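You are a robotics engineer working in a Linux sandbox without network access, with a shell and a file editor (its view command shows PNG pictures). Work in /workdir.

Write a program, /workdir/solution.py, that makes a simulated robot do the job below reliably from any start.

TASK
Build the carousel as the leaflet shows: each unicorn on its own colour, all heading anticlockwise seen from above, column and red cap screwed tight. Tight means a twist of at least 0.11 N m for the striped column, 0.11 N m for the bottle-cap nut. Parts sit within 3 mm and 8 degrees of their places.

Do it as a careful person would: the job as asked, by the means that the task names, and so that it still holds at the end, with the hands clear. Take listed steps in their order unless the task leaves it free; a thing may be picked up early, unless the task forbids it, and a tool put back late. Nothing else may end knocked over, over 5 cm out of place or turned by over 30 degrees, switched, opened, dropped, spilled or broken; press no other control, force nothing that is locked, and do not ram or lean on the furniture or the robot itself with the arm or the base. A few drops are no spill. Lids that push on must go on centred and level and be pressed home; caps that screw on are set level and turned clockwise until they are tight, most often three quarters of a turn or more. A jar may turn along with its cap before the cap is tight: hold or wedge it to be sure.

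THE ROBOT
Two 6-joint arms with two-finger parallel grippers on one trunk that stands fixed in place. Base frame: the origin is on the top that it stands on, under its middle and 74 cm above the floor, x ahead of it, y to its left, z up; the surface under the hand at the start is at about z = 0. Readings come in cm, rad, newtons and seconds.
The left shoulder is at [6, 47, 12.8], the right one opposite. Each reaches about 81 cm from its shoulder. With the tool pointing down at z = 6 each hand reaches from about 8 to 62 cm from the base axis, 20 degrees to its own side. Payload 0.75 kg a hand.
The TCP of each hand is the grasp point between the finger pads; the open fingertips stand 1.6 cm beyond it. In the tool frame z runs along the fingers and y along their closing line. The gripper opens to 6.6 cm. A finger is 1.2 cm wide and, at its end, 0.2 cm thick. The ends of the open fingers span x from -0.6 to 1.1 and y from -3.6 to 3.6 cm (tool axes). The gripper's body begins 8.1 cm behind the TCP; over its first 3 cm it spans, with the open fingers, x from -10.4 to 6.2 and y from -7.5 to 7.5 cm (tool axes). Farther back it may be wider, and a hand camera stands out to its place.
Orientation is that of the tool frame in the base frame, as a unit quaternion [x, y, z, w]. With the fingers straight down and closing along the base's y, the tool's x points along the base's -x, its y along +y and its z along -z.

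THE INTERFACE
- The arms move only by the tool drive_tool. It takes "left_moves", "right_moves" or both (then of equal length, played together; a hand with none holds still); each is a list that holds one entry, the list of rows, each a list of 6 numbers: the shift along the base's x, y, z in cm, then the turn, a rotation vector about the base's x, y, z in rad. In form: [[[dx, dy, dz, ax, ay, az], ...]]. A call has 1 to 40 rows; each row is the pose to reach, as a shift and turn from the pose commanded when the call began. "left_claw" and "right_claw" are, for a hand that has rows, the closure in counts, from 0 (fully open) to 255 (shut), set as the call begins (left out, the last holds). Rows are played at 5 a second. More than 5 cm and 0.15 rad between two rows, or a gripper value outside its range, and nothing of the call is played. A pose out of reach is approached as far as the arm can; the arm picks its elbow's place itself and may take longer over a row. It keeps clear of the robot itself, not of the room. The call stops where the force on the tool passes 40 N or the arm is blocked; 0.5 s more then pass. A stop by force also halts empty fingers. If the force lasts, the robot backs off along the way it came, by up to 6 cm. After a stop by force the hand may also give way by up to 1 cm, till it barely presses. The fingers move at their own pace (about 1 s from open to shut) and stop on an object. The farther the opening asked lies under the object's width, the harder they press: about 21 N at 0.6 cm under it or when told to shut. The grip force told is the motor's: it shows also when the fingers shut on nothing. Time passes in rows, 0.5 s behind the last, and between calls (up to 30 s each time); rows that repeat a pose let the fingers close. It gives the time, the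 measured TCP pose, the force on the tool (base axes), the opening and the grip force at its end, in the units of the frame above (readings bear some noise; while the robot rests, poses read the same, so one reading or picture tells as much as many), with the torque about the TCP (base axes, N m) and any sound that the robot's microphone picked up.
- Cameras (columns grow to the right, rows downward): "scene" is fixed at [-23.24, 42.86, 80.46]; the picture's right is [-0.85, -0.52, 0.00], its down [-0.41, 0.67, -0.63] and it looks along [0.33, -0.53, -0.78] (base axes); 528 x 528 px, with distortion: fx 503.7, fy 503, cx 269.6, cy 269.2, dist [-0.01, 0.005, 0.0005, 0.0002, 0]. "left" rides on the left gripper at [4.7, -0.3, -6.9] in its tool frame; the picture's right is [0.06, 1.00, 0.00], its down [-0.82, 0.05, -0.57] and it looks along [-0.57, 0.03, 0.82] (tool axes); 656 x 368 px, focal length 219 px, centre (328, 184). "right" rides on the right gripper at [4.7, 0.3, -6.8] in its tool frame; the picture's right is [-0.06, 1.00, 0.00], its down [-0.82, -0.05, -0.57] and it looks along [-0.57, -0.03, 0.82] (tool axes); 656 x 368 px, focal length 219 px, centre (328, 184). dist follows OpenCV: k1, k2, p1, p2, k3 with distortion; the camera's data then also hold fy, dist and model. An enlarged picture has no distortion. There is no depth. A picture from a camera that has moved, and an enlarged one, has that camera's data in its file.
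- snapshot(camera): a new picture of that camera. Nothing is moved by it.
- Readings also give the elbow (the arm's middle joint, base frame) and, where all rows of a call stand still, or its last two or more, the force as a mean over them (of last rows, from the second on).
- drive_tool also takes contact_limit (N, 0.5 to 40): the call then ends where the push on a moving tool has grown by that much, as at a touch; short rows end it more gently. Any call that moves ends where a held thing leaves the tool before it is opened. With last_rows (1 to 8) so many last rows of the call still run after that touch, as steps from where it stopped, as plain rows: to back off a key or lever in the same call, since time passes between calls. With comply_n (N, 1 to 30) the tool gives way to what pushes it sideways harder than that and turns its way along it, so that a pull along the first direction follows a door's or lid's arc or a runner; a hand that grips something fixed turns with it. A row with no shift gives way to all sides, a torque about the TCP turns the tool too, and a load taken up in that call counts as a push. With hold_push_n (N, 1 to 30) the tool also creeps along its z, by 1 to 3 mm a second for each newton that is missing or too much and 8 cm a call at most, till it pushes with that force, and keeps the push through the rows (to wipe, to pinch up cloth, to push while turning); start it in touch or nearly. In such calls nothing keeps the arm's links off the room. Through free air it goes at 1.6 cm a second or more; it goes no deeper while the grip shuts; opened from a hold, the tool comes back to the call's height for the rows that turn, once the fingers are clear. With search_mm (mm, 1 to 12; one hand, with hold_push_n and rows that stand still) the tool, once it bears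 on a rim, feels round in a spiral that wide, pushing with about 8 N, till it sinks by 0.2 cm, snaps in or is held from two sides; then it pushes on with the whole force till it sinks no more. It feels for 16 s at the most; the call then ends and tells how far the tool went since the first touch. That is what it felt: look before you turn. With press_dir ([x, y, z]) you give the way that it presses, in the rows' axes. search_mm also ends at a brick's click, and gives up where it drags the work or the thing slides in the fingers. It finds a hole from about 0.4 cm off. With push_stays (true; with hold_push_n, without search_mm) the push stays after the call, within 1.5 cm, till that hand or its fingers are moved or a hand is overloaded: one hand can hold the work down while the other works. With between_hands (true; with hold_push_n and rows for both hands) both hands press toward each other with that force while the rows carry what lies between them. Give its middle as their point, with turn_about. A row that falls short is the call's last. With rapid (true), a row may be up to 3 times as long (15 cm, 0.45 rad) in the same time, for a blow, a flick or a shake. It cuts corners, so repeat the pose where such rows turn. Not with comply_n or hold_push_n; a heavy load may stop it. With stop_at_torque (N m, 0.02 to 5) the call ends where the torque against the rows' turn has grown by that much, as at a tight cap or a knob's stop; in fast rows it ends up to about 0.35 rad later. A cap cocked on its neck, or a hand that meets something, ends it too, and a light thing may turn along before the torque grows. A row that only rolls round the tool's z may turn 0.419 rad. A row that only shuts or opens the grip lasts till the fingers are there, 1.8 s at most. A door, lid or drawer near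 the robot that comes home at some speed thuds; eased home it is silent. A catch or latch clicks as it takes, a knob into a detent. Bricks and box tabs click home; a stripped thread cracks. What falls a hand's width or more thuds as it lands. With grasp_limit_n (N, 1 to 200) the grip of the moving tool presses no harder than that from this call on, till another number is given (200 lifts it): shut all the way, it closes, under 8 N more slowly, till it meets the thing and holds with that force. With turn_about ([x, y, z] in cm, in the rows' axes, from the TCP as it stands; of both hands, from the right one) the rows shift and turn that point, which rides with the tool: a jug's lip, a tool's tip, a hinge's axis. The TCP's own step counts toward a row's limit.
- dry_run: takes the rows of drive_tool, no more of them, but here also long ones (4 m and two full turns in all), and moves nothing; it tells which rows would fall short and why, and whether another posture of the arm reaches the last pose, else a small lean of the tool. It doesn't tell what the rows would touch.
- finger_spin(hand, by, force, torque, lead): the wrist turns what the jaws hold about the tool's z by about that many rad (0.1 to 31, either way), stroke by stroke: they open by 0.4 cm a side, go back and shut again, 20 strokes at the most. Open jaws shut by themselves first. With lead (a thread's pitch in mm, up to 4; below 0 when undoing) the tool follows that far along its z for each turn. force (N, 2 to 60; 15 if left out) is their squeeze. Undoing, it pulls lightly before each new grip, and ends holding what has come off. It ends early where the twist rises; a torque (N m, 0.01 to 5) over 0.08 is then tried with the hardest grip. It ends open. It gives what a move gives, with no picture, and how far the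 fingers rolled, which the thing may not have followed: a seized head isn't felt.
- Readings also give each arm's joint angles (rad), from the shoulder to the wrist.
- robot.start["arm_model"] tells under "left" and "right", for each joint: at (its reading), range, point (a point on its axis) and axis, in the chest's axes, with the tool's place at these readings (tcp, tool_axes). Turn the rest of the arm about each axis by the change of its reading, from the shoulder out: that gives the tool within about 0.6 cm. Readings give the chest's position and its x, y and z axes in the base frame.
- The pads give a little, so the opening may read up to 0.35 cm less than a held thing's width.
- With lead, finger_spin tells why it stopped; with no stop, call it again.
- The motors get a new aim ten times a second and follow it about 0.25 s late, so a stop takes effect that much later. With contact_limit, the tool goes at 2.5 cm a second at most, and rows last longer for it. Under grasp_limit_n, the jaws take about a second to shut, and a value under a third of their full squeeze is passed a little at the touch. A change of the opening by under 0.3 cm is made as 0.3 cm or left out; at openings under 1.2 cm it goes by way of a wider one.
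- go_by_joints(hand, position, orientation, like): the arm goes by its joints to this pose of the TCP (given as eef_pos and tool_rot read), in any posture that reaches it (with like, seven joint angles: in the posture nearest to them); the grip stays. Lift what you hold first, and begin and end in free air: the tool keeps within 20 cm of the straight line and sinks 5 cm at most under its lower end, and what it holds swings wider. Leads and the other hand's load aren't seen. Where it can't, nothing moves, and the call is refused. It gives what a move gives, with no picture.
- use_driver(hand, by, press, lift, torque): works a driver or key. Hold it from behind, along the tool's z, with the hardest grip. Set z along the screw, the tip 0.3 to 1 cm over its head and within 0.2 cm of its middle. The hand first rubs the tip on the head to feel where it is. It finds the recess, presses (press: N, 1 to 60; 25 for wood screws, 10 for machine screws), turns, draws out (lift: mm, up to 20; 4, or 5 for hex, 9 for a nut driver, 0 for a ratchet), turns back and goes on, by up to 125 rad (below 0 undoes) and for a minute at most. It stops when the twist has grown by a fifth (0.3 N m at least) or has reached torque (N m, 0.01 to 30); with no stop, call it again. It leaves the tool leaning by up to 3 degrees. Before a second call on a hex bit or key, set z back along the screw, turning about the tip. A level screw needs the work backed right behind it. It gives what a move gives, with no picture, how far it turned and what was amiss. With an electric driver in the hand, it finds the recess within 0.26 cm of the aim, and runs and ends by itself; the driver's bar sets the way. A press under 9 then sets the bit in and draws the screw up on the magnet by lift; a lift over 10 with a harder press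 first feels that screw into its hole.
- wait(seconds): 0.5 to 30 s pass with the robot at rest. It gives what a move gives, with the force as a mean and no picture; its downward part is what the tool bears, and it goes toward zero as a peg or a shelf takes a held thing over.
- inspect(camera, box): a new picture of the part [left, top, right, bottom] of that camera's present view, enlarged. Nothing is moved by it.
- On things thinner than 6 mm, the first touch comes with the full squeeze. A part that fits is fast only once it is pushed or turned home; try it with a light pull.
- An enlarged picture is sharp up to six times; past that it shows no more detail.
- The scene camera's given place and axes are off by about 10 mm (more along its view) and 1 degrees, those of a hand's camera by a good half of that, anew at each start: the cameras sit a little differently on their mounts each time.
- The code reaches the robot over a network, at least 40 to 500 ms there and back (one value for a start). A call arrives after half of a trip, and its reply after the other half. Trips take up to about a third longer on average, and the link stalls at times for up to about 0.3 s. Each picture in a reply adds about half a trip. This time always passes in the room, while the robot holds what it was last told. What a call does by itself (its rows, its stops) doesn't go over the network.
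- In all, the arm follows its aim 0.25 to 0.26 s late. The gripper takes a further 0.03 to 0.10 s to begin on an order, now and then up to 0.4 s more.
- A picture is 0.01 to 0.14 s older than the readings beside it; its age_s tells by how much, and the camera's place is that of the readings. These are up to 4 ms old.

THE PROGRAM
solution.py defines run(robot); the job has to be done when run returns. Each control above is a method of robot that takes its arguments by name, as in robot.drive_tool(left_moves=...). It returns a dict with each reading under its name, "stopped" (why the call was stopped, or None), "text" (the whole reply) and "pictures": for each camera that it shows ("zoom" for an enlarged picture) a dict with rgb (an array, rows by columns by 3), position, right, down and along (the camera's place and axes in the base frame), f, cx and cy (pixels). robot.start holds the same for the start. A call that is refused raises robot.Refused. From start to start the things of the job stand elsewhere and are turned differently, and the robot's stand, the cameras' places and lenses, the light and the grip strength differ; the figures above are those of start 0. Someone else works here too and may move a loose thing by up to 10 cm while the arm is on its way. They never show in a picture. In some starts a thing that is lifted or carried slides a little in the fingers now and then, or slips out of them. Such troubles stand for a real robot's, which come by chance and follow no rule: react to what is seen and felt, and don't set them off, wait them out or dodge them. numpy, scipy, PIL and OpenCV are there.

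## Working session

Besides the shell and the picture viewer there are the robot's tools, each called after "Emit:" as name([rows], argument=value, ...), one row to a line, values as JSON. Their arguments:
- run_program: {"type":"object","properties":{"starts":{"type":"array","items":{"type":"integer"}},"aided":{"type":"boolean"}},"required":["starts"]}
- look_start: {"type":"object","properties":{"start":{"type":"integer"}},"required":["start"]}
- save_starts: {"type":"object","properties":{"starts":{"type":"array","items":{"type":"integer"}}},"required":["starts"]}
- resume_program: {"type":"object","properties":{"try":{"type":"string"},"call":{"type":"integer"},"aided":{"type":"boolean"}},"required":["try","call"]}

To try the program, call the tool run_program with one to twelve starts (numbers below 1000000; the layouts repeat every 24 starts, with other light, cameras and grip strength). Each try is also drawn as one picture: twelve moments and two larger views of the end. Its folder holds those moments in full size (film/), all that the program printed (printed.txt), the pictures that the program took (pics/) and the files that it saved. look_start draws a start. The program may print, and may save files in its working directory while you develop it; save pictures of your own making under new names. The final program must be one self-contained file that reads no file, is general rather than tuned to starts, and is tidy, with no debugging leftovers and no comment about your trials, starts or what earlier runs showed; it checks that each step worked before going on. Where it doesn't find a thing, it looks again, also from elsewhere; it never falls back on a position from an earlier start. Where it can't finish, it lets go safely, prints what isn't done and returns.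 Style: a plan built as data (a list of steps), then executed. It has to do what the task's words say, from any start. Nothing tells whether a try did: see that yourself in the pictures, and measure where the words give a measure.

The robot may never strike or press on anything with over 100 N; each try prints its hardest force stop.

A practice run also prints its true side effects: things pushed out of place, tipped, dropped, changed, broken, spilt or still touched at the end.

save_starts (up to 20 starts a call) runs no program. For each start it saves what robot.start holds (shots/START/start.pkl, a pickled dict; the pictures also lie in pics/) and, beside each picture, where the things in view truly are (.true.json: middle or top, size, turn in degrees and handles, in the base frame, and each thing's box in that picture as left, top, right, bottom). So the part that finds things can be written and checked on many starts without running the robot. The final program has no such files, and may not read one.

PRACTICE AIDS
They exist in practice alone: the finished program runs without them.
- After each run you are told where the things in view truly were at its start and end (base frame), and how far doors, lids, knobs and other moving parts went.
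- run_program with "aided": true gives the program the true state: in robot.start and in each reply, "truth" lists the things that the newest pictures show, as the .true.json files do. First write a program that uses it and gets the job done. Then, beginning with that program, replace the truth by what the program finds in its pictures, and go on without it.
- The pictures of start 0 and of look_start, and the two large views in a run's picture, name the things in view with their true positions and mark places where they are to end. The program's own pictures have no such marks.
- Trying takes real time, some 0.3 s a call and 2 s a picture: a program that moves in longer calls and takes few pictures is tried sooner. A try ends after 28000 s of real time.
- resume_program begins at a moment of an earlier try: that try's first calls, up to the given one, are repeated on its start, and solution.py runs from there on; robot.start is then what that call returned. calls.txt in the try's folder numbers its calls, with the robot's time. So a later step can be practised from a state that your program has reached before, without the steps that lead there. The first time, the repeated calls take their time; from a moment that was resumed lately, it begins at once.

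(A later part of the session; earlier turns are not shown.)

```bash
cd /workdir/s; ls; wc -l *.py; cat mk.sh; cat dev.py
```

```text
a_geo.py
b_vis.py
c_parts.py
d_arm.py
dev.py
e_cell.py
f_job.py
g_plan.py
mk.sh
old
res.py
res.sh
    96 a_geo.py
   241 b_vis.py
   328 c_parts.py
   368 d_arm.py
   189 dev.py
   253 e_cell.py
   465 f_job.py
    43 g_plan.py
     1 res.py
  1984 total
#!/bin/sh
cd /workdir/s; cat [a-z]_*.py "$@" > ../solution.py; python3 -m py_compile ../solution.py


# ================================================================ development only
import pickle, time, traceback, sys, base64, zlib
SHOTS, CELL, FITS, CALLS, STATES, STEP = [], [], [], [0], {}, [0]
LOG = open('log.txt', 'w')
def log(*a):
    print(f'{now():.0f} c{CALLS[0]}', *a, file=LOG, flush=True)
def now():
    return CELL[0].arms[0].readings['time'] if CELL else 0
def r2(x, n=2):
    return np.round(np.asarray(x, float), n).tolist()
def show(T):
    return 'None' if T is None else f'{r2(T[:3,3])} yaw {yaw_of(T):.1f} tilt {r2(np.degrees(T[:2,2]),1)}'
def showgap(g):
    return f'{r2(g[:3])} {r2(np.degrees(g[3:]),1)}'
def force(a):
    return f"F {r2(a.reading('wrist_force'), 1)} M {r2(a.reading('wrist_torque'))} open {a.opening}"
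_look = Cell.look
def _look2(self, arm, at=None):
    v = _look(self, arm, at)
    SHOTS.append(dict(rgb=v.image.clip(0, 255).astype(np.uint8), f=v.focal, c=v.centre, T=v.T, lens=arm.lens.T, q=v.q, side=arm.side, opening=arm.opening,
                      covered=np.packbits(v.covered), tag=sys._getframe(1).f_code.co_name, truth=arm.readings.get('truth'), time=arm.readings['time'],
                      flaws=arm.flaws.copy(), tool=arm.tool, parts={p.name: p.T for p in self.parts}, held=[p.name for p in self.parts if p.held],
                      built=[p.name for p in self.built], call=CALLS[0]))
    v.n = len(SHOTS) - 1
    return v
Cell.look = _look2
_init = Cell.__init__
def _init2(self, robot):
    _init(self, robot); CELL[:] = [self]
Cell.__init__ = _init2
def save(robot):
    pickle.dump(dict(shots=SHOTS, prof=PROF['log'], states=STATES, start={k: v for k, v in robot.start.items() if k != 'pictures'}), open('shots.pkl', 'wb'))
def trace(cls, name, after=None):
    inner = getattr(cls, name)
    def outer(self, *a, **k):
        try:
            r = inner(self, *a, **k)
        except Trouble as t:
            log(name, 'FAILED', t, lastfits())
            raise
        text = after(self, r, *a, **k) if after else ''
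        if text is not None:
            log(name, text)
        return r
    setattr(cls, name, outer)
_fit = Fit.__init__
def _fit2(self, views, outline, guess, *a, **k):
    _fit(self, views, outline, guess, *a, **k)
    FITS.append((self.merit, f'[#{",".join(str(getattr(v, "n", "")) for v in views)} sh {self.share:.2f} sup {self.support:.0f} d {showgap(gap_to(guess, self.T))}]'))
Fit.__init__ = _fit2
def lastfits():
    r = f'{len(FITS)}x' + max(FITS)[1] if FITS else ''; FITS.clear()
    return r
TN = {'spacer': 'spacer', 'cap': 'nut', 'deck': 'carousel deck', 'canopy': 'striped canopy', 'column': 'column', 'base': 'carousel base'}
def truly(part):
    name = TN.get(part.name) or part.colour + ' carousel'
    for s in SHOTS[:-3:-1]:
        for x in s['truth'] or []:
            if name in x['name']:
                return f"TRUE {x['centre']} {x['yaw']} {x.get('tilt')}"
    return ''
trace(Job, 'refit', lambda s, r, arm, part, *a: f'{part.name} {lastfits()}')
trace(Job, 'register', lambda s, r, *a: f'{r is not None} {lastfits()}')
trace(Job, 'measure', lambda s, r, arm: f'{lastfits()} off {showgap(gap_to(s.seat(arm.load), arm.load.T))}')
trace(Job, 'take', lambda s, r, arm, part, g: f'{arm.side} {part.name} grip {r2(arm.grip[:3, 3])} {r2(arm.grip[:3, 2])} {force(arm)}')
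trace(Job, 'watch', lambda s, r, arm, *a: f'{r2(arm.tool[:3, 3], 1)} {r2(arm.tool[:3, 2])}')
trace(Job, 'check_load', lambda s, r, arm: None if arm.load.flat else f'{lastfits()} part {show(arm.load.T)} {truly(arm.load)}')
trace(Job, 'insert', lambda s, r, arm, *a: f'{showgap(gap_to(s.seat(arm.load), arm.load.T))} {force(arm)}')
trace(Job, 'press_to', lambda s, r, arm, seat, h, e: f'{r} to {h:.2f} at {s.height(arm.load):.2f} {force(arm)}')
trace(Job, 'in_slot', lambda s, r, arm: f'{r}')
trace(Job, 'fit_seated', lambda s, r, arm, part, h: f'{r[0].share:.2f} {showgap(r[1])}')
trace(Job, 'line_up', lambda s, r, arm, *a: '')
trace(Arm, 'wring', lambda s, r, *a: r2(r))
trace(Arm, 'spin', lambda s, r, *a: f'{r} {r2(s.q[5])} push {a[1]:.2f}')
_relax = Arm.relax
def _relax2(self):
    log('relax', force(self), r2(self.tool[:3, 3]))
    _relax(self)
Arm.relax = _relax2
trace(Arm, 'find_mount', lambda s, r: f'{r:.2f} {r2(s.lens.T[:3, 3])} {lastfits()[:0]}')
trace(Cell, 'find_base', lambda s, r, v: f'{lastfits()}')
trace(Cell, 'adjust', lambda s, r, v: f'{r2(r, 1)}' if len(v) % 4 == 0 else None)
trace(Cell, 'search', lambda s, r, views, part, *a: f'{part.name} {len(views)} {r2(r[:2])} {show(r[2])} {lastfits()[:0]}' if part.T is not None or r[0] > .25 else None)
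trace(Job, 'choose', lambda s, r, parts: None if sys._getframe(2).f_code.co_name in ('deck_marks', 'make_way') else f'{r[0]:.1f} {r[1] and r[1].side} {r[2] and r[2].name}')
trace(Job, 'turn_deck', lambda s, r, arm, *a: f'deck {show(s.deck.T)} h {s.height(arm.load):.2f} {force(arm)}')
trace(Job, 'regrip', lambda s, r, arm, part: f'{show(part.T)} {truly(part)}')
trace(Job, 'check_seat', lambda s, r, arm, part, *a: f'{part.name} {lastfits()} {show(part.T)} {truly(part)} base {truly(s.base)}')
trace(Job, 'make_way')
trace(Arm, 'clears_itself', lambda s, r, T: None if r or sys._getframe(5).f_code.co_name != 'put_on' and 0 else f'NO {r2(T[:3, 3], 1)} {r2(T[:3, 2])}')
trace(Job, 'set_down', lambda s, r, arm: show(s.origin))
trace(Cell, 'travel', lambda *a, **k: None)
_settle = Arm.settle
def _settle2(self, T, *a, **k):
    n = CALLS[0]
    try:
        return _settle(self, T, *a, **k)
    finally:
        log(f'settle n{CALLS[0] - n} {showgap(gap_to(T, self.tool))}' + (f' q {r2(self.q)}' if CALLS[0] - n > 3 else ''))
Arm.settle = _settle2
PROF = dict(cpu=time.process_time(), log=[])
_call = Arm.call
def _call2(self, control, **k):
    CALLS[0] += 1
    w, t, cpu = time.time(), self.readings['time'], time.process_time() - PROF['cpu']
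    try:
        r = _call(self, control, **k)
    except Trouble as trouble:
        CALLS[0] -= 1
        log('REFUSED', control, trouble)
        raise
    PROF['cpu'] = time.process_time()
    stack = [f.name for f in traceback.extract_stack()[1:-1]]
    PROF['log'].append((control, time.time() - w, self.readings['time'] - t, cpu, stack))
    if r.get('stopped') or 'thud' in r.get('text', '') or 'crack' in r.get('text', ''):
        log('STOPPED', self.side, [s for s in stack if s not in ('outer', '_settle2')][-5:], r.get('stopped'), force(self), [l for l in r['text'].split('\n') if 'thud' in l or 'crack' in l])
    return r
Arm.call = _call2
def mark(c, label, recover=False):
    name = lambda p: p and p.name
    own = {k: (('part', v.name) if isinstance(v, Part) else ('arm', v.side) if isinstance(v, Arm) else ('plain', v))
           for k, v in vars(c).items() if k not in BASIC}
    STATES[CALLS[0]] = pickle.loads(pickle.dumps(dict(parts={p.name: p.T for p in c.parts}, built=[p.name for p in c.built], step=STEP[0], recover=recover, own=own,
                arms=[dict(flaws=a.flaws, lens=a.lens.T, focal=a.lens.focal, tint=a.tint, load=name(a.load), grip=a.grip, aim=a.aim, trim=a.trim) for a in c.arms])))
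    log(f'== {label}')
BASIC = 'arms base deck canopy column unicorns cap spacer parts fixtures built'.split()
_carry = carry_out
def carry_out(job, step, names):
    mark(job, PLAN[STEP[0]][0])
    r = _carry(job, step, names)
    STEP[0] += 1
    return r
_recover = Job.recover
def _recover2(self, *a):
    mark(self, 'recover', True)
    return _recover(self, *a)
Job.recover = _recover2
_print = print
def print(*a, **k):
    if 'file' not in k:
        log('PRINT', *a)
        a = (f'{now():.0f} c{CALLS[0]} s{STEP[0]}',) + a
    _print(*a, **k)
def resumed(robot):
    """a job with the state that RES holds"""
    start, st, n = pickle.loads(base64.b64decode(RES))
    class R:
        def __getattr__(s, k): return getattr(robot, k)
    r = R(); r.__dict__['start'] = dict(start, **{k: v for k, v in robot.start.items() if k not in ('pictures', 'arm_model')})
    r.start['pictures'] = {h: dict(rgb=np.zeros((368, 656, 3), np.uint8), f=219, cx=328, cy=184, position=[0, 0, 0], right=[1, 0, 0], down=[0, 1, 0], along=[0, 0, 1]) for h in ('left', 'right')}
    c = Job(r); by = {p.name: p for p in c.parts}
    for k, T in st['parts'].items(): by[k].T = T
    c.built = [by[k] for k in st['built']]
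    for a, d in zip(c.arms, st['arms']):
        a.flaws, a.lens.T, a.tint, a.load, a.grip = d['flaws'], d['lens'], d['tint'], d['load'] and by[d['load']], d['grip']
        a.lens.focal, a.aim, a.trim = d['focal'], d['aim'], d['trim']
        if a.load: a.load.held = True
    for k, (kind, v) in st.get('own', {}).items():
        setattr(c, k, by[v] if kind == 'part' else c.arms[v == 'right'] if kind == 'arm' else v)
    CALLS[0], STEP[0] = n, st.get('step', 0)
    return c, r, st
_run = run
def run(robot):
    w = time.time()
    try:
        if 'RES' in globals():
            c, robot, st = resumed(robot)
            if 'experiment' in globals():
                experiment(c)
            else:
                if st.get('recover'):
                    part = c.part
                    try:
                        c.recover()
                        PLAN[STEP[0]][1](c, [p for p in c.parts if p.name in PLAN[STEP[0]][2]])
                        STEP[0] += 1
                    except Trouble as t:
                        print('Trouble', t); return
                while STEP[0] < min(len(PLAN), globals().get('UNTIL', 99)) and carry_out(c, *PLAN[STEP[0]][1:]):
                    pass
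        else:
            _run(robot)
    except Exception:
        log(traceback.format_exc())
        print(traceback.format_exc()[-300:])
    finally:
        save(robot)
        print(f'wall {time.time() - w:.0f}')
```

```bash
cd /workdir/s; cat f_job.py g_plan.py
```

```text
# ---------------------------------------------------------------- taking and placing

TIGHT = .11  # N m
PUSH = 15  # N; the hand leans down while it screws, so that the base does not turn along


class Job(Cell):
    """The moves that build the carousel."""

    def __init__(self, robot):
        super().__init__(robot)
        self.part, self.origin, self.watcher = None, None, None  # the part at hand, where it was taken from, who watches
        self.misses = []  # tool poses at which taking a part has just failed

    def seat(self, part):
        """Where the part belongs."""
        if part in self.unicorns:
            return self.deck.T @ self.deck.slot(part.colour)
        return self.base.T @ pose(part.level * UP)

    def entry(self, part):
        """How far above its seat the part begins to engage."""
        if part in self.unicorns:
            return SLOT_TOP - .4
        return (7.6 if part.level < 7.6 else self.column.level + 12.4) - part.level

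    def height(self, part):
        """How far the part is above its seat."""
        return part.place[2] - self.seat(part)[2, 3]

    def marks(self, part):
        """The parts of the carousel by which the seat of this one is found."""
        if part in self.unicorns:
            return [self.deck]
        return {self.column: [self.base, self.deck], self.canopy: [self.deck, self.column],
                self.cap: [self.canopy, self.column]}.get(part, [self.base])

    # ------------------------------------------------------------ choosing

    def settings(self, arm, part, grip):
        """The part's poses at its seat that the hand can serve with this grip, best first, each after its mark."""
        room, seat, choices = self.gauge(arm, part.width + 1.2, [part], False), self.seat(part), []
        for T in [seat] if part.flat else [seat @ yawed(yaw) for yaw in range(0, 360, 15)]:
            tool = T @ inv(grip)
            q = arm.solve(raised(tool, self.entry(part) + 1.5))
            if q is not None and arm.solve(tool, q) is not None and room(tool) > .2:
                choices.append((arm.ease(q) + min(room(tool), 2), T))
        return sorted(choices, key=lambda choice: -choice[0])

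    def choose_grasp(self, arm, part):
        """The best tool pose for taking the part, in the part's frame, after a mark for how good it is."""
        room, choices, setting = self.gauge(arm, part.width + 1.6, [part], False), [], {}
        for grasp in part.grasps():
            T = part.T @ grasp
            gap = min(room(T), room(raised(T, 3)))
            q = arm.solve(T) if gap > .15 else None
            if q is not None and arm.solve(raised(T, 7), q) is not None:
                kind = tuple(np.round((grasp[:3, :3] if part.flat else grasp[2, :3]).ravel(), 2))
                if kind not in setting:
                    setting[kind] = max([mark for mark, _ in self.settings(arm, part, inv(grasp))], default=-20)
                missed = sum(norm(gap_to(T, miss) / np.repeat([3, .4], 3)) < 1 for miss in self.misses)
                choices.append((2 * min(gap, 1.5) + arm.ease(q) + setting[kind] - (180 - tilt_of(T)) / 60 - missed, grasp))
        return next(((mark, grasp) for mark, grasp in sorted(choices, key=lambda choice: -choice[0])
                     if mark > -9 and arm.clears_itself(part.T @ grasp)), (-9, None))

    def choose(self, parts):
        """The mark, hand, part and grasp with which one of these parts is best brought to its seat."""
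        choices = [(mark - 3 * ramp(norm(part.place - arm.shoulder), 35, 65), arm, part, grasp) for arm in self.arms for part in parts
                   if norm(part.place - arm.shoulder) < 70 for mark, grasp in [self.choose_grasp(arm, part)] if mark > -9]
        return max(choices, key=lambda choice: choice[0], default=(-9, None, None, None))

    # ------------------------------------------------------------ seeing closely

    def refit(self, arm, part, reach=.7):
        """Looks at a part that should be near where it is believed to be."""
        view = self.look(arm, part.frame(reach + .5))
        starts = [shifted(part.T, reach * way) for way in (0 * UP, .6 * UP, -.6 * UP, *ring(4) * .8)]
        slack = .8 * reach, part.slack * ([.01, .01, 1] if part.thread and part in self.built else 1)
        fit = best_fit([view], self.outline([part], part.T), starts, slack, reach, .7)
        if fit.share < .4 or fit.support < 12:
            raise Trouble(f'the {part.name} is not where it was')
        part.T = fit.T

    def fit_load(self, arm, views):
        """Finds the load's pose in views that are given in the tool frame. It may have slipped between the pads."""
        part, pad = arm.load, pose((.35, 0, 1))
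        part.T, grip = arm.tool @ arm.grip, part.squared(arm.grip) if part.flat else arm.grip
        starts = [pad @ pose(turn=(0, angle, 0)) @ inv(pad) @ grip for angle in np.radians([0, -8, 8, -18, 18, -30, 30])]
        starts += [shifted(grip, way) for way in ((-.7, 0, 0), (.7, 0, 0), (0, 0, .7), (0, 0, -.7), (0, 0, 1.4))]
        starts[1:1] = [grip @ yawed(turn) for turn in (-7, 7, -15, 15, -25, 25) if part is self.deck]
        fit = best_fit(views, self.outline([part], part.T), starts, part.play, .6, .6)
        if fit.share < .35:
            raise Trouble(f'the {part.name} is not in the hand as it should be')
        arm.grip = fit.T
        part.T = arm.tool @ arm.grip

    def check_load(self, arm):
        """Sees with the hand's own camera how a round load sits in the fingers."""
        if not arm.load.flat:
            self.fit_load(arm, [self.look(arm, arm.load.frame(1)).moved(inv(arm.tool))])

    def watch(self, arm, points, mark, across, elevations):
        """Puts a hand where its camera sees these points and the mark, looking as nearly along the line across as it can."""
        middle, choices, scene = points.mean(0), [], moved(mark.T, mark.skin)
        for yaw in arm.heading(middle) + np.arange(-105, 106, 15):
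            for elevation in elevations:
                for distance in (19, 23, 27):
                    poses = [arm.aimed(middle, yaw, elevation, distance, off) for off in (15, 30, 42)]
                    eye = moved(poses[0], arm.lens.T[:3, 3])
                    hidden = np.any([part.hides(moved(inv(part.T), points), moved(inv(part.T), eye), .12)
                                     for part in self.known()], axis=0).mean()
                    merit = min(abs(bearing(yaw) @ across), .9) - 3 * hidden - distance / 50 - abs(elevation - elevations[0]) / 100
                    choices += [(merit - k / 20 + arm.lens.sees(arm.lens.project(moved(inv(T), scene))).mean(), T)
                                for k, T in enumerate(poses)]
        for T in self.free(arm, (T for _, T in sorted(choices, key=lambda choice: -choice[0])), 3):
            return self.travel(arm, T, opening=OPEN)
        raise Trouble(f'the {arm.side} hand finds no place to watch from')

    def watch_load(self, arm, across):
        """Puts the other hand where it sees the place at which the load goes on."""
        part = arm.load
        below = np.outer([-5.5, -5] if part.broad else [-1.6, -1, -.5, 0], UP)
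        self.watch(self.other(arm), moved(raised(self.seat(part), self.entry(part) + 1.5), below), self.marks(part)[0],
                   across, (22, 14, 30))

    def register(self, view, parts, at):
        """The move that takes these parts of the carousel to where the view shows them, or None."""
        slack = (.5, (.012, .012, .03 if self.deck in parts else .001))
        starts = [shifted(at, view.T[:3, :3] @ way) for way in (0 * UP, *ring(4) * .7)]
        fit = best_fit([view], self.outline(parts, at), starts, slack, .7, .66)
        return fit.T @ inv(at) if fit.share > .5 and fit.support > 20 else None

    def measure(self, arm):
        """Sees from two sides how the held part stands to its seat. A broad one blocks its own hand's view."""
        part, marks, watcher, views = arm.load, self.marks(arm.load), self.other(arm), []
        for n, seer in enumerate((watcher if part.broad else arm, watcher)):
            if n and part.broad:
                self.watch_load(arm, unit(np.cross(UP, part.place - moved(watcher.tool, watcher.lens.T[:3, 3]))))
            view = self.look(seer, np.r_[marks[0].frame(.3), part.frame(.5)])
            move = self.register(view, marks, raised(self.seat(part), self.entry(part)))
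            if move is None and seer is watcher:
                raise Trouble('the carousel is not where it was')
            if move is not None and seer is arm:
                self.put(self.base, move @ self.base.T)
                move = pose()
            if move is not None:
                views.append(view.moved(inv(move @ arm.tool)))
        self.fit_load(arm, views)

    def fit_seated(self, watcher, part, height):
        """Looks at a part that should sit that much above its seat. Gives the fit, and how far off that place it is."""
        marks = self.marks(part)
        points = [moved(each.T, each.skin[::len(each.skin) // 12]) for each in [part] + marks[:part is self.canopy]]
        self.watch(watcher, np.concatenate(points), marks[0], part.T[:3, 1], (25, 35, 15))
        view = self.look(watcher, np.r_[marks[0].frame(.5), part.frame(.5)])
        move = self.register(view, marks, part.T)
        if move is None:
            raise Trouble('the carousel is not where it was')
        self.put(self.base, move @ self.base.T)
        seat = part.T = raised(self.seat(part), height) @ yawed(0 if part.flat else yaw_of(inv(self.base.T) @ part.T))
        slack = (.07, .07, .5), (.05, .05, part.slack[2] / 5)
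        fit = best_fit([view], self.outline([part], seat), [raised(seat, z) for z in (0, .4, .9, 1.5)], slack, .4, .65)
        return fit, gap_to(seat, fit.T)

    def check_seat(self, watcher, part, height=0.):
        """Sees that a part that was let go sits at its seat, or that much above it. In doubt both hands have a look."""
        fits = []
        for arm in (watcher, self.other(watcher)):
            self.rest(self.other(arm))
            fit, miss = self.fit_seated(arm, part, height)
            if fit.share > .4 and abs(miss[2]) < .22 and norm(miss[3:5]) < .12:
                return
            fits.append(fit)
        fit = max(fits, key=lambda fit: fit.share)
        if fit.share > .4:
            part.T = fit.T
        if fit.share <= .4 or not part.thread:
            self.built.remove(part)
        raise Trouble(f'the {part.name} does not sit in its place')

    # ------------------------------------------------------------ moves

    def close(self, arm, part):
        """Shuts the fingers on the part."""
        arm.set_opening(0)
        if not arm.holds(part):
            raise Trouble(f'the fingers missed the {part.name}')
        arm.load, arm.grip, part.held = part, part.squared(inv(arm.tool) @ part.T), True
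        part.T = arm.tool @ arm.grip

    def take(self, arm, part, grasp):
        """Brings the fingers round the part, looking at it on the way, and shuts them."""
        self.rest(self.other(arm))
        self.misses.append(part.T @ grasp)
        top = part.clearance(grasp)
        lookouts = [raised(part.T @ grasp @ pose((0, aside, 0)), top + more) for more in (2, 5, .5) for aside in part.asides]
        self.travel(arm, next(self.free(arm, lookouts, 1), lookouts[-1]), opening=OPEN)
        self.refit(arm, part)
        arm.slide(raised(part.T @ grasp, top + .5), 1.5, opening=part.width + 1.6)
        arm.settle(raised(part.T @ grasp, 2), .25)
        self.refit(arm, part, .4)
        arm.settle(part.T @ grasp, .15)
        self.close(arm, part)
        self.misses.clear()

    def pick(self, arm, part, grasp):
        """Takes the part and draws it straight up out of whatever it stands in."""
        self.take(arm, part, grasp)
        self.origin = part.T
        arm.play(arm.way_to(raised(arm.tool, 2), pace=.5) + arm.way_to(raised(arm.tool, 5), pace=1.2)[2:])
        self.check_load(arm)

    def let_go(self, arm):
        part, arm.load = arm.load, None
        part.held = False
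        arm.set_opening(part.width + 1.6)

    def release(self, arm):
        """Lets go and draws the fingers clear of the part."""
        above = moved(arm.load.T, arm.load.skin)[:, 2].max() - arm.tool[2, 3] + TIP
        self.let_go(arm)
        self.rise(arm, np.clip(above, 2.5, 3.5))

    def rise(self, arm, height):
        """Goes straight up, as far as the arm reaches."""
        paths = (arm.straight(arm.q, raised(arm.tool, share * height), 1.2) for share in (1, .6, .3))
        arm.play(next(filter(None, paths), [arm.q]))

    def bring(self, arm):
        """Carries the load over its seat, and the other hand to where it can watch. Gives the load's turn there."""
        part, watcher = arm.load, self.other(arm)
        self.rest(watcher)
        settings = self.settings(arm, part, arm.grip)
        if not settings:
            raise Trouble(f'the {arm.side} hand cannot bring the {part.name} to its place')
        turn, hover = inv(self.seat(part)) @ settings[0][1], raised(settings[0][1], self.entry(part) + 1.5)
        self.travel(arm, hover @ inv(arm.grip))
        self.check_load(arm)
        arm.settle(raised(hover, -.5) @ inv(arm.grip), .4)
        self.watch_load(arm, bearing(watcher.heading(part.place) + 45) if part.broad else arm.tool[:3, 1])
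        return turn

    def line_up(self, arm, turn):
        """Brings the load close and straight above its seat."""
        part = arm.load
        for _ in range(5):
            self.measure(arm)
            goal = raised(self.seat(part) @ turn, self.entry(part) + .6)
            miss = gap_to(part.T, goal)
            arm.settle(goal @ inv(arm.grip), .13)
            if norm(miss[:2]) < .3 and norm(miss[3:5]) < .035 and abs(miss[2]) < .6:
                return
        raise Trouble(f'the {part.name} cannot be lined up')

    def press_to(self, arm, seat, height, enough):
        """Tells whether the load has got down far enough, after a push to that height if it had not."""
        if self.height(arm.load) > enough - .15:
            arm.slide(raised(seat, height) @ inv(arm.grip), .4)
        return self.height(arm.load) < enough

    def in_slot(self, arm):
        """Whether the unicorn in the hand is seen to stand in its slot."""
        self.measure(arm)
        return norm(gap_to(self.seat(arm.load), arm.load.T)[:2]) < .45 and self.height(arm.load) < .8

    def insert(self, arm, turn):
        """Lowers the load onto its stud or into its slot. If it lands on the rim, it is lifted and lined up anew."""
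        part = arm.load
        entry = self.entry(part)
        for _ in range(5):
            self.line_up(arm, turn)
            seat = self.seat(part) @ turn
            arm.play(arm.way_to(*(seat @ pose((0, y, entry + z)) @ inv(arm.grip) for y, z in part.feel), pace=.24))
            if self.press_to(arm, seat, entry + part.feel[-1][1] - .4, entry - part.bite):
                if self.in_slot(arm) if part.flat else part.thread or self.press_to(arm, seat, -.1, .3) or self.press_to(arm, seat, -.4, .6):
                    return
            arm.slide(raised(seat, entry + 1) @ inv(arm.grip), .5)
        raise Trouble(f'the {part.name} does not go on')

    def deck_marks(self, waiting):
        """How well one of the waiting unicorns could be served, for each turn of the deck."""
        deck, marks = self.deck.T, {}
        for angle in range(-90, 91, 15):
            self.put(self.deck, deck @ yawed(angle))
            marks[angle] = self.choose(waiting)[0] - abs(angle) / 150
        self.put(self.deck, deck)
        return marks

    def best_turn(self, arm, hold, marks):
        """The best turn that a hand holding a unicorn at this tool pose can give the deck: mark, angle and path."""
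        room, deck, best = self.gauge(arm, 2, [self.deck, *self.unicorns], False), self.deck.T, (-99, 0, [])
        for way in (-1, 1):
            q, path = None, []
            for angle in way * np.arange(0, 95, 5):
                T = deck @ yawed(angle) @ inv(deck) @ hold
                q = arm.solve(T, q)
                if q is None or room(T) < .4 or arm.solve(raised(T, 4), q) is None:
                    break
                path.append(q)
                if angle in marks:
                    best = max(best, (marks[angle] + arm.ease(q) / 3, angle, list(path)), key=lambda choice: choice[0])
        return best

    def turn_deck(self, arm, marks):
        """Turns the deck by the unicorn in the hand, so that the slot of one that is waiting gets easy to serve."""
        self.rest(self.other(arm))
        _, angle, path = self.best_turn(arm, raised(arm.tool, -.3 - self.height(arm.load)), marks)
        if angle:
            arm.play(path)
            self.put(self.deck, self.deck.T @ yawed(angle))

    def make_way(self, waiting, least):
        """Gets the mark for serving one of these parts above the least, if setting a part aside or turning the deck does."""
        for other in self.known(*self.built, *self.unicorns, *self.fixtures, *waiting):
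            was, other.T = other.T, None
            (mark, _, freed, _), other.T = self.choose(waiting), was
            _, arm, _, grasp = self.choose([other]) if mark > least else (0, None, None, None)
            if arm is not None:
                spots = [T @ yawed(yaw) for T in self.bare_spot(arm, other, freed) for yaw in range(0, 360, 45)]
                room = self.gauge(arm, other.width + 1.6, [other], False)
                for T in spots:
                    if room(T @ grasp) > 1.5 and arm.solve(T @ grasp) is not None:
                        self.pick(arm, other, grasp)
                        self.origin = raised(T, -.1)
                        return self.set_down(arm)
        marks = self.deck_marks(waiting) if waiting[0].flat else {}
        choices = [(self.best_turn(arm, part.T @ grasp, marks)[0], arm, part, grasp) for part in self.built if part.flat and marks
                   for arm in self.arms for grasp in part.grasps() if self.gauge(arm, 2, [part], False)(part.T @ grasp) > .4]
        mark, arm, part, grasp = max(choices, key=lambda choice: choice[0], default=(-9, None, None, None))
        if mark > least:
            self.take(arm, part, grasp)
            self.turn_deck(arm, marks)
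            self.release(arm)
            part.T = self.seat(part)
            self.rest(arm)
            self.locate(arm)

    def regrip(self, arm, part):
        """Takes a part that sits on its thread anew, with the wrist turned back."""
        self.let_go(arm)
        arm.wind_back()
        part.T = pose(moved(part.T, part.hold[2] * UP) - part.hold[2] * UP)
        self.refit(arm, part, .8)
        arm.settle(part.T @ part.grasp(yaw_of(arm.tool @ hand_pose((0, 0, 0), 0))), .17)
        self.close(arm, part)
        T = part.T
        self.put(self.base, yawed(yaw_of(self.base.T), part.place * [1, 1, 0]))
        part.T = T

    def take_to_screw(self, part):
        """Takes a part that sits on its thread from straight above, with the hand that reaches best."""
        choices = [(arm.ease(q * [1, 1, 1, 1, 1, 0]) - arm.clockwise * q[5] / 10, arm, grasp) for arm in self.arms
                   for grasp in map(part.grasp, range(0, 360, 10))
                   for q in [arm.solve(raised(part.T @ grasp, part.clearance(grasp) + .5))] if q is not None and abs(q[5]) < ROLL]
        if not choices:
            raise Trouble(f'no hand can turn the {part.name}')
        _, arm, grasp = max(choices, key=lambda choice: choice[0])
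        self.take(arm, part, grasp)
        return arm

    def set_down(self, arm):
        """Puts the load back where it was taken from."""
        part = arm.load
        self.travel(arm, raised(self.origin, 3) @ inv(arm.grip))
        arm.settle(raised(self.origin, 2) @ inv(arm.grip))
        arm.slide(self.origin @ inv(arm.grip), .3)
        self.release(arm)
        part.T = self.origin

    # ------------------------------------------------------------ steps

    def holder(self):
        return next((arm for arm in self.arms if arm.load), None)

    def put_on(self, parts):
        """Takes the best placed of these parts to its seat, or goes on with that."""
        if self.part not in self.built:
            waiting, arm = [part for part in parts if part not in self.built], self.holder()
            if arm is None:
                choice = self.choose(waiting)
                if choice[0] < 0:
                    self.make_way(waiting, choice[0] + 1.5)
                    choice = self.choose(waiting)
                _, arm, self.part, grasp = choice
                if arm is None:
                    self.part = waiting[0]
                    raise Trouble(f'no hand can get at the {self.part.name}')
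                self.pick(arm, self.part, grasp)
            turn = self.bring(arm)
            self.insert(arm, turn)
            self.built.append(self.part)
            if len(waiting) > 1:
                self.turn_deck(arm, self.deck_marks([part for part in waiting if part is not self.part]))
                if self.height(self.part) > .9:
                    self.built.pop()
                    raise Trouble(f'the {self.part.name} came out of its slot')
            if self.part is not self.column:
                self.release(arm)
                self.part.T = raised(self.seat(self.part) @ turn, self.part.thread)
                self.rest(arm)
            self.watcher = self.other(arm)
        if not self.holder():
            self.check_seat(self.watcher, self.part, self.part.thread)

    def screw(self, parts):
        """Screws a part down, stroke by stroke, and tightens it."""
        part = self.part = parts[0]
        if part not in self.built:
            self.put_on(parts)
        arm = self.holder() or self.take_to_screw(part)
        self.rest(self.other(arm))
        for stroke in range(16):
            push = PUSH + np.clip(2 * (stroke - 5), 0, 7)
            seated = arm.spin(part.place * [1, 1, 0], push)
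            self.regrip(arm, part)
            if seated and arm.wring(part.place * [1, 1, 0], push, TIGHT + .09) > TIGHT + .07:
                self.release(arm)
                self.rest(arm)
                part.T = self.seat(part)
                self.locate(self.other(arm))
                return self.check_seat(self.other(arm), part)
        raise Trouble(f'the {part.name} does not get tight')

    def clear_up(self, _):
        for arm in self.arms:
            self.rest(arm)

    def get_clear(self):
        """Frees both hands and takes them to rest. A part that is carried stays in the hand."""
        for arm in self.arms:
            arm.anchor()
            if arm.load and (arm.load in self.built or not arm.holds(arm.load)):
                self.let_go(arm)
            elif not arm.load and arm.opening < 3.2:
                arm.set_opening(arm.opening + 1.6)
            if self.gauge(arm, arm.opening)(arm.tool) < 2.5:
                self.rise(arm, 6)
        for arm in sorted(self.arms, key=lambda arm: -arm.tool[2, 3] if not arm.load else 0):
            self.rest(arm)

    def recover(self):
        """After a mishap: gets clear, and looks where the carousel and the part at hand are now."""
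        self.get_clear()
        if self.holder() and self.holder().load is not self.part:
            self.set_down(self.holder())
            self.get_clear()
        if self.part is not None:
            free = [arm for arm in self.arms if not arm.load]
            arm = min(free, key=lambda arm: norm(self.part.place - arm.shoulder))
            self.locate(arm)
            if self.part not in self.built and not self.holder():
                with suppress(Trouble):
                    self.find_again(arm, self.part)

    def give_up(self):
        """Lets go of everything without a drop."""
        try:
            self.get_clear()
            if self.holder():
                self.set_down(self.holder())
                self.get_clear()
        except Trouble as trouble:
            print(f'The hands could not be cleared: {trouble}.')


# ---------------------------------------------------------------- the plan

UNICORNS = [f'{colour} unicorn' for colour in COLOURS]
ATTEMPTS = 5

# What is to be done, the step that does it, and the parts that it is about.
PLAN = [('finding the base', Job.calibrate, []),
        ('finding the parts', Job.survey, ['deck', 'canopy', 'column', *UNICORNS, 'cap', 'spacer']),
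        ('spacer on the stud', Job.put_on, ['spacer']),
        ('deck on the spacer', Job.put_on, ['deck']),
        ('column on the stud', Job.put_on, ['column']),
        ('column screwed tight', Job.screw, ['column']),
        *[(f'{nth} unicorn on its colour', Job.put_on, UNICORNS) for nth in ('first', 'second', 'third', 'fourth', 'fifth')],
        ('canopy on the column', Job.put_on, ['canopy']),
        ('cap on the stud', Job.put_on, ['cap']),
        ('cap screwed tight', Job.screw, ['cap']),
        ('hands clear', Job.clear_up, [])]


def carry_out(job, step, names):
    """Does one step, again after each mishap. Tells whether it worked."""
    job.part = None
    for attempt in range(ATTEMPTS):
        try:
            if attempt:
                job.recover()
            step(job, [part for part in job.parts if part.name in names])
            return True
        except Trouble as trouble:
            print(f'Trouble: {trouble}.')
    return False


def run(robot):
    job = Job(robot)
    for n, (_, step, names) in enumerate(PLAN):
        if not carry_out(job, step, names):
            job.give_up()
            print('Not done:', '; '.join(goal for goal, _, _ in PLAN[n:]))
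            return
    print('The carousel is built.')
```

```bash
cd /workdir/s; ./mk.sh dev.py; wc -l ../solution.py; grep -c RES ../solution.py
```

```text
1983 ../solution.py
3
```

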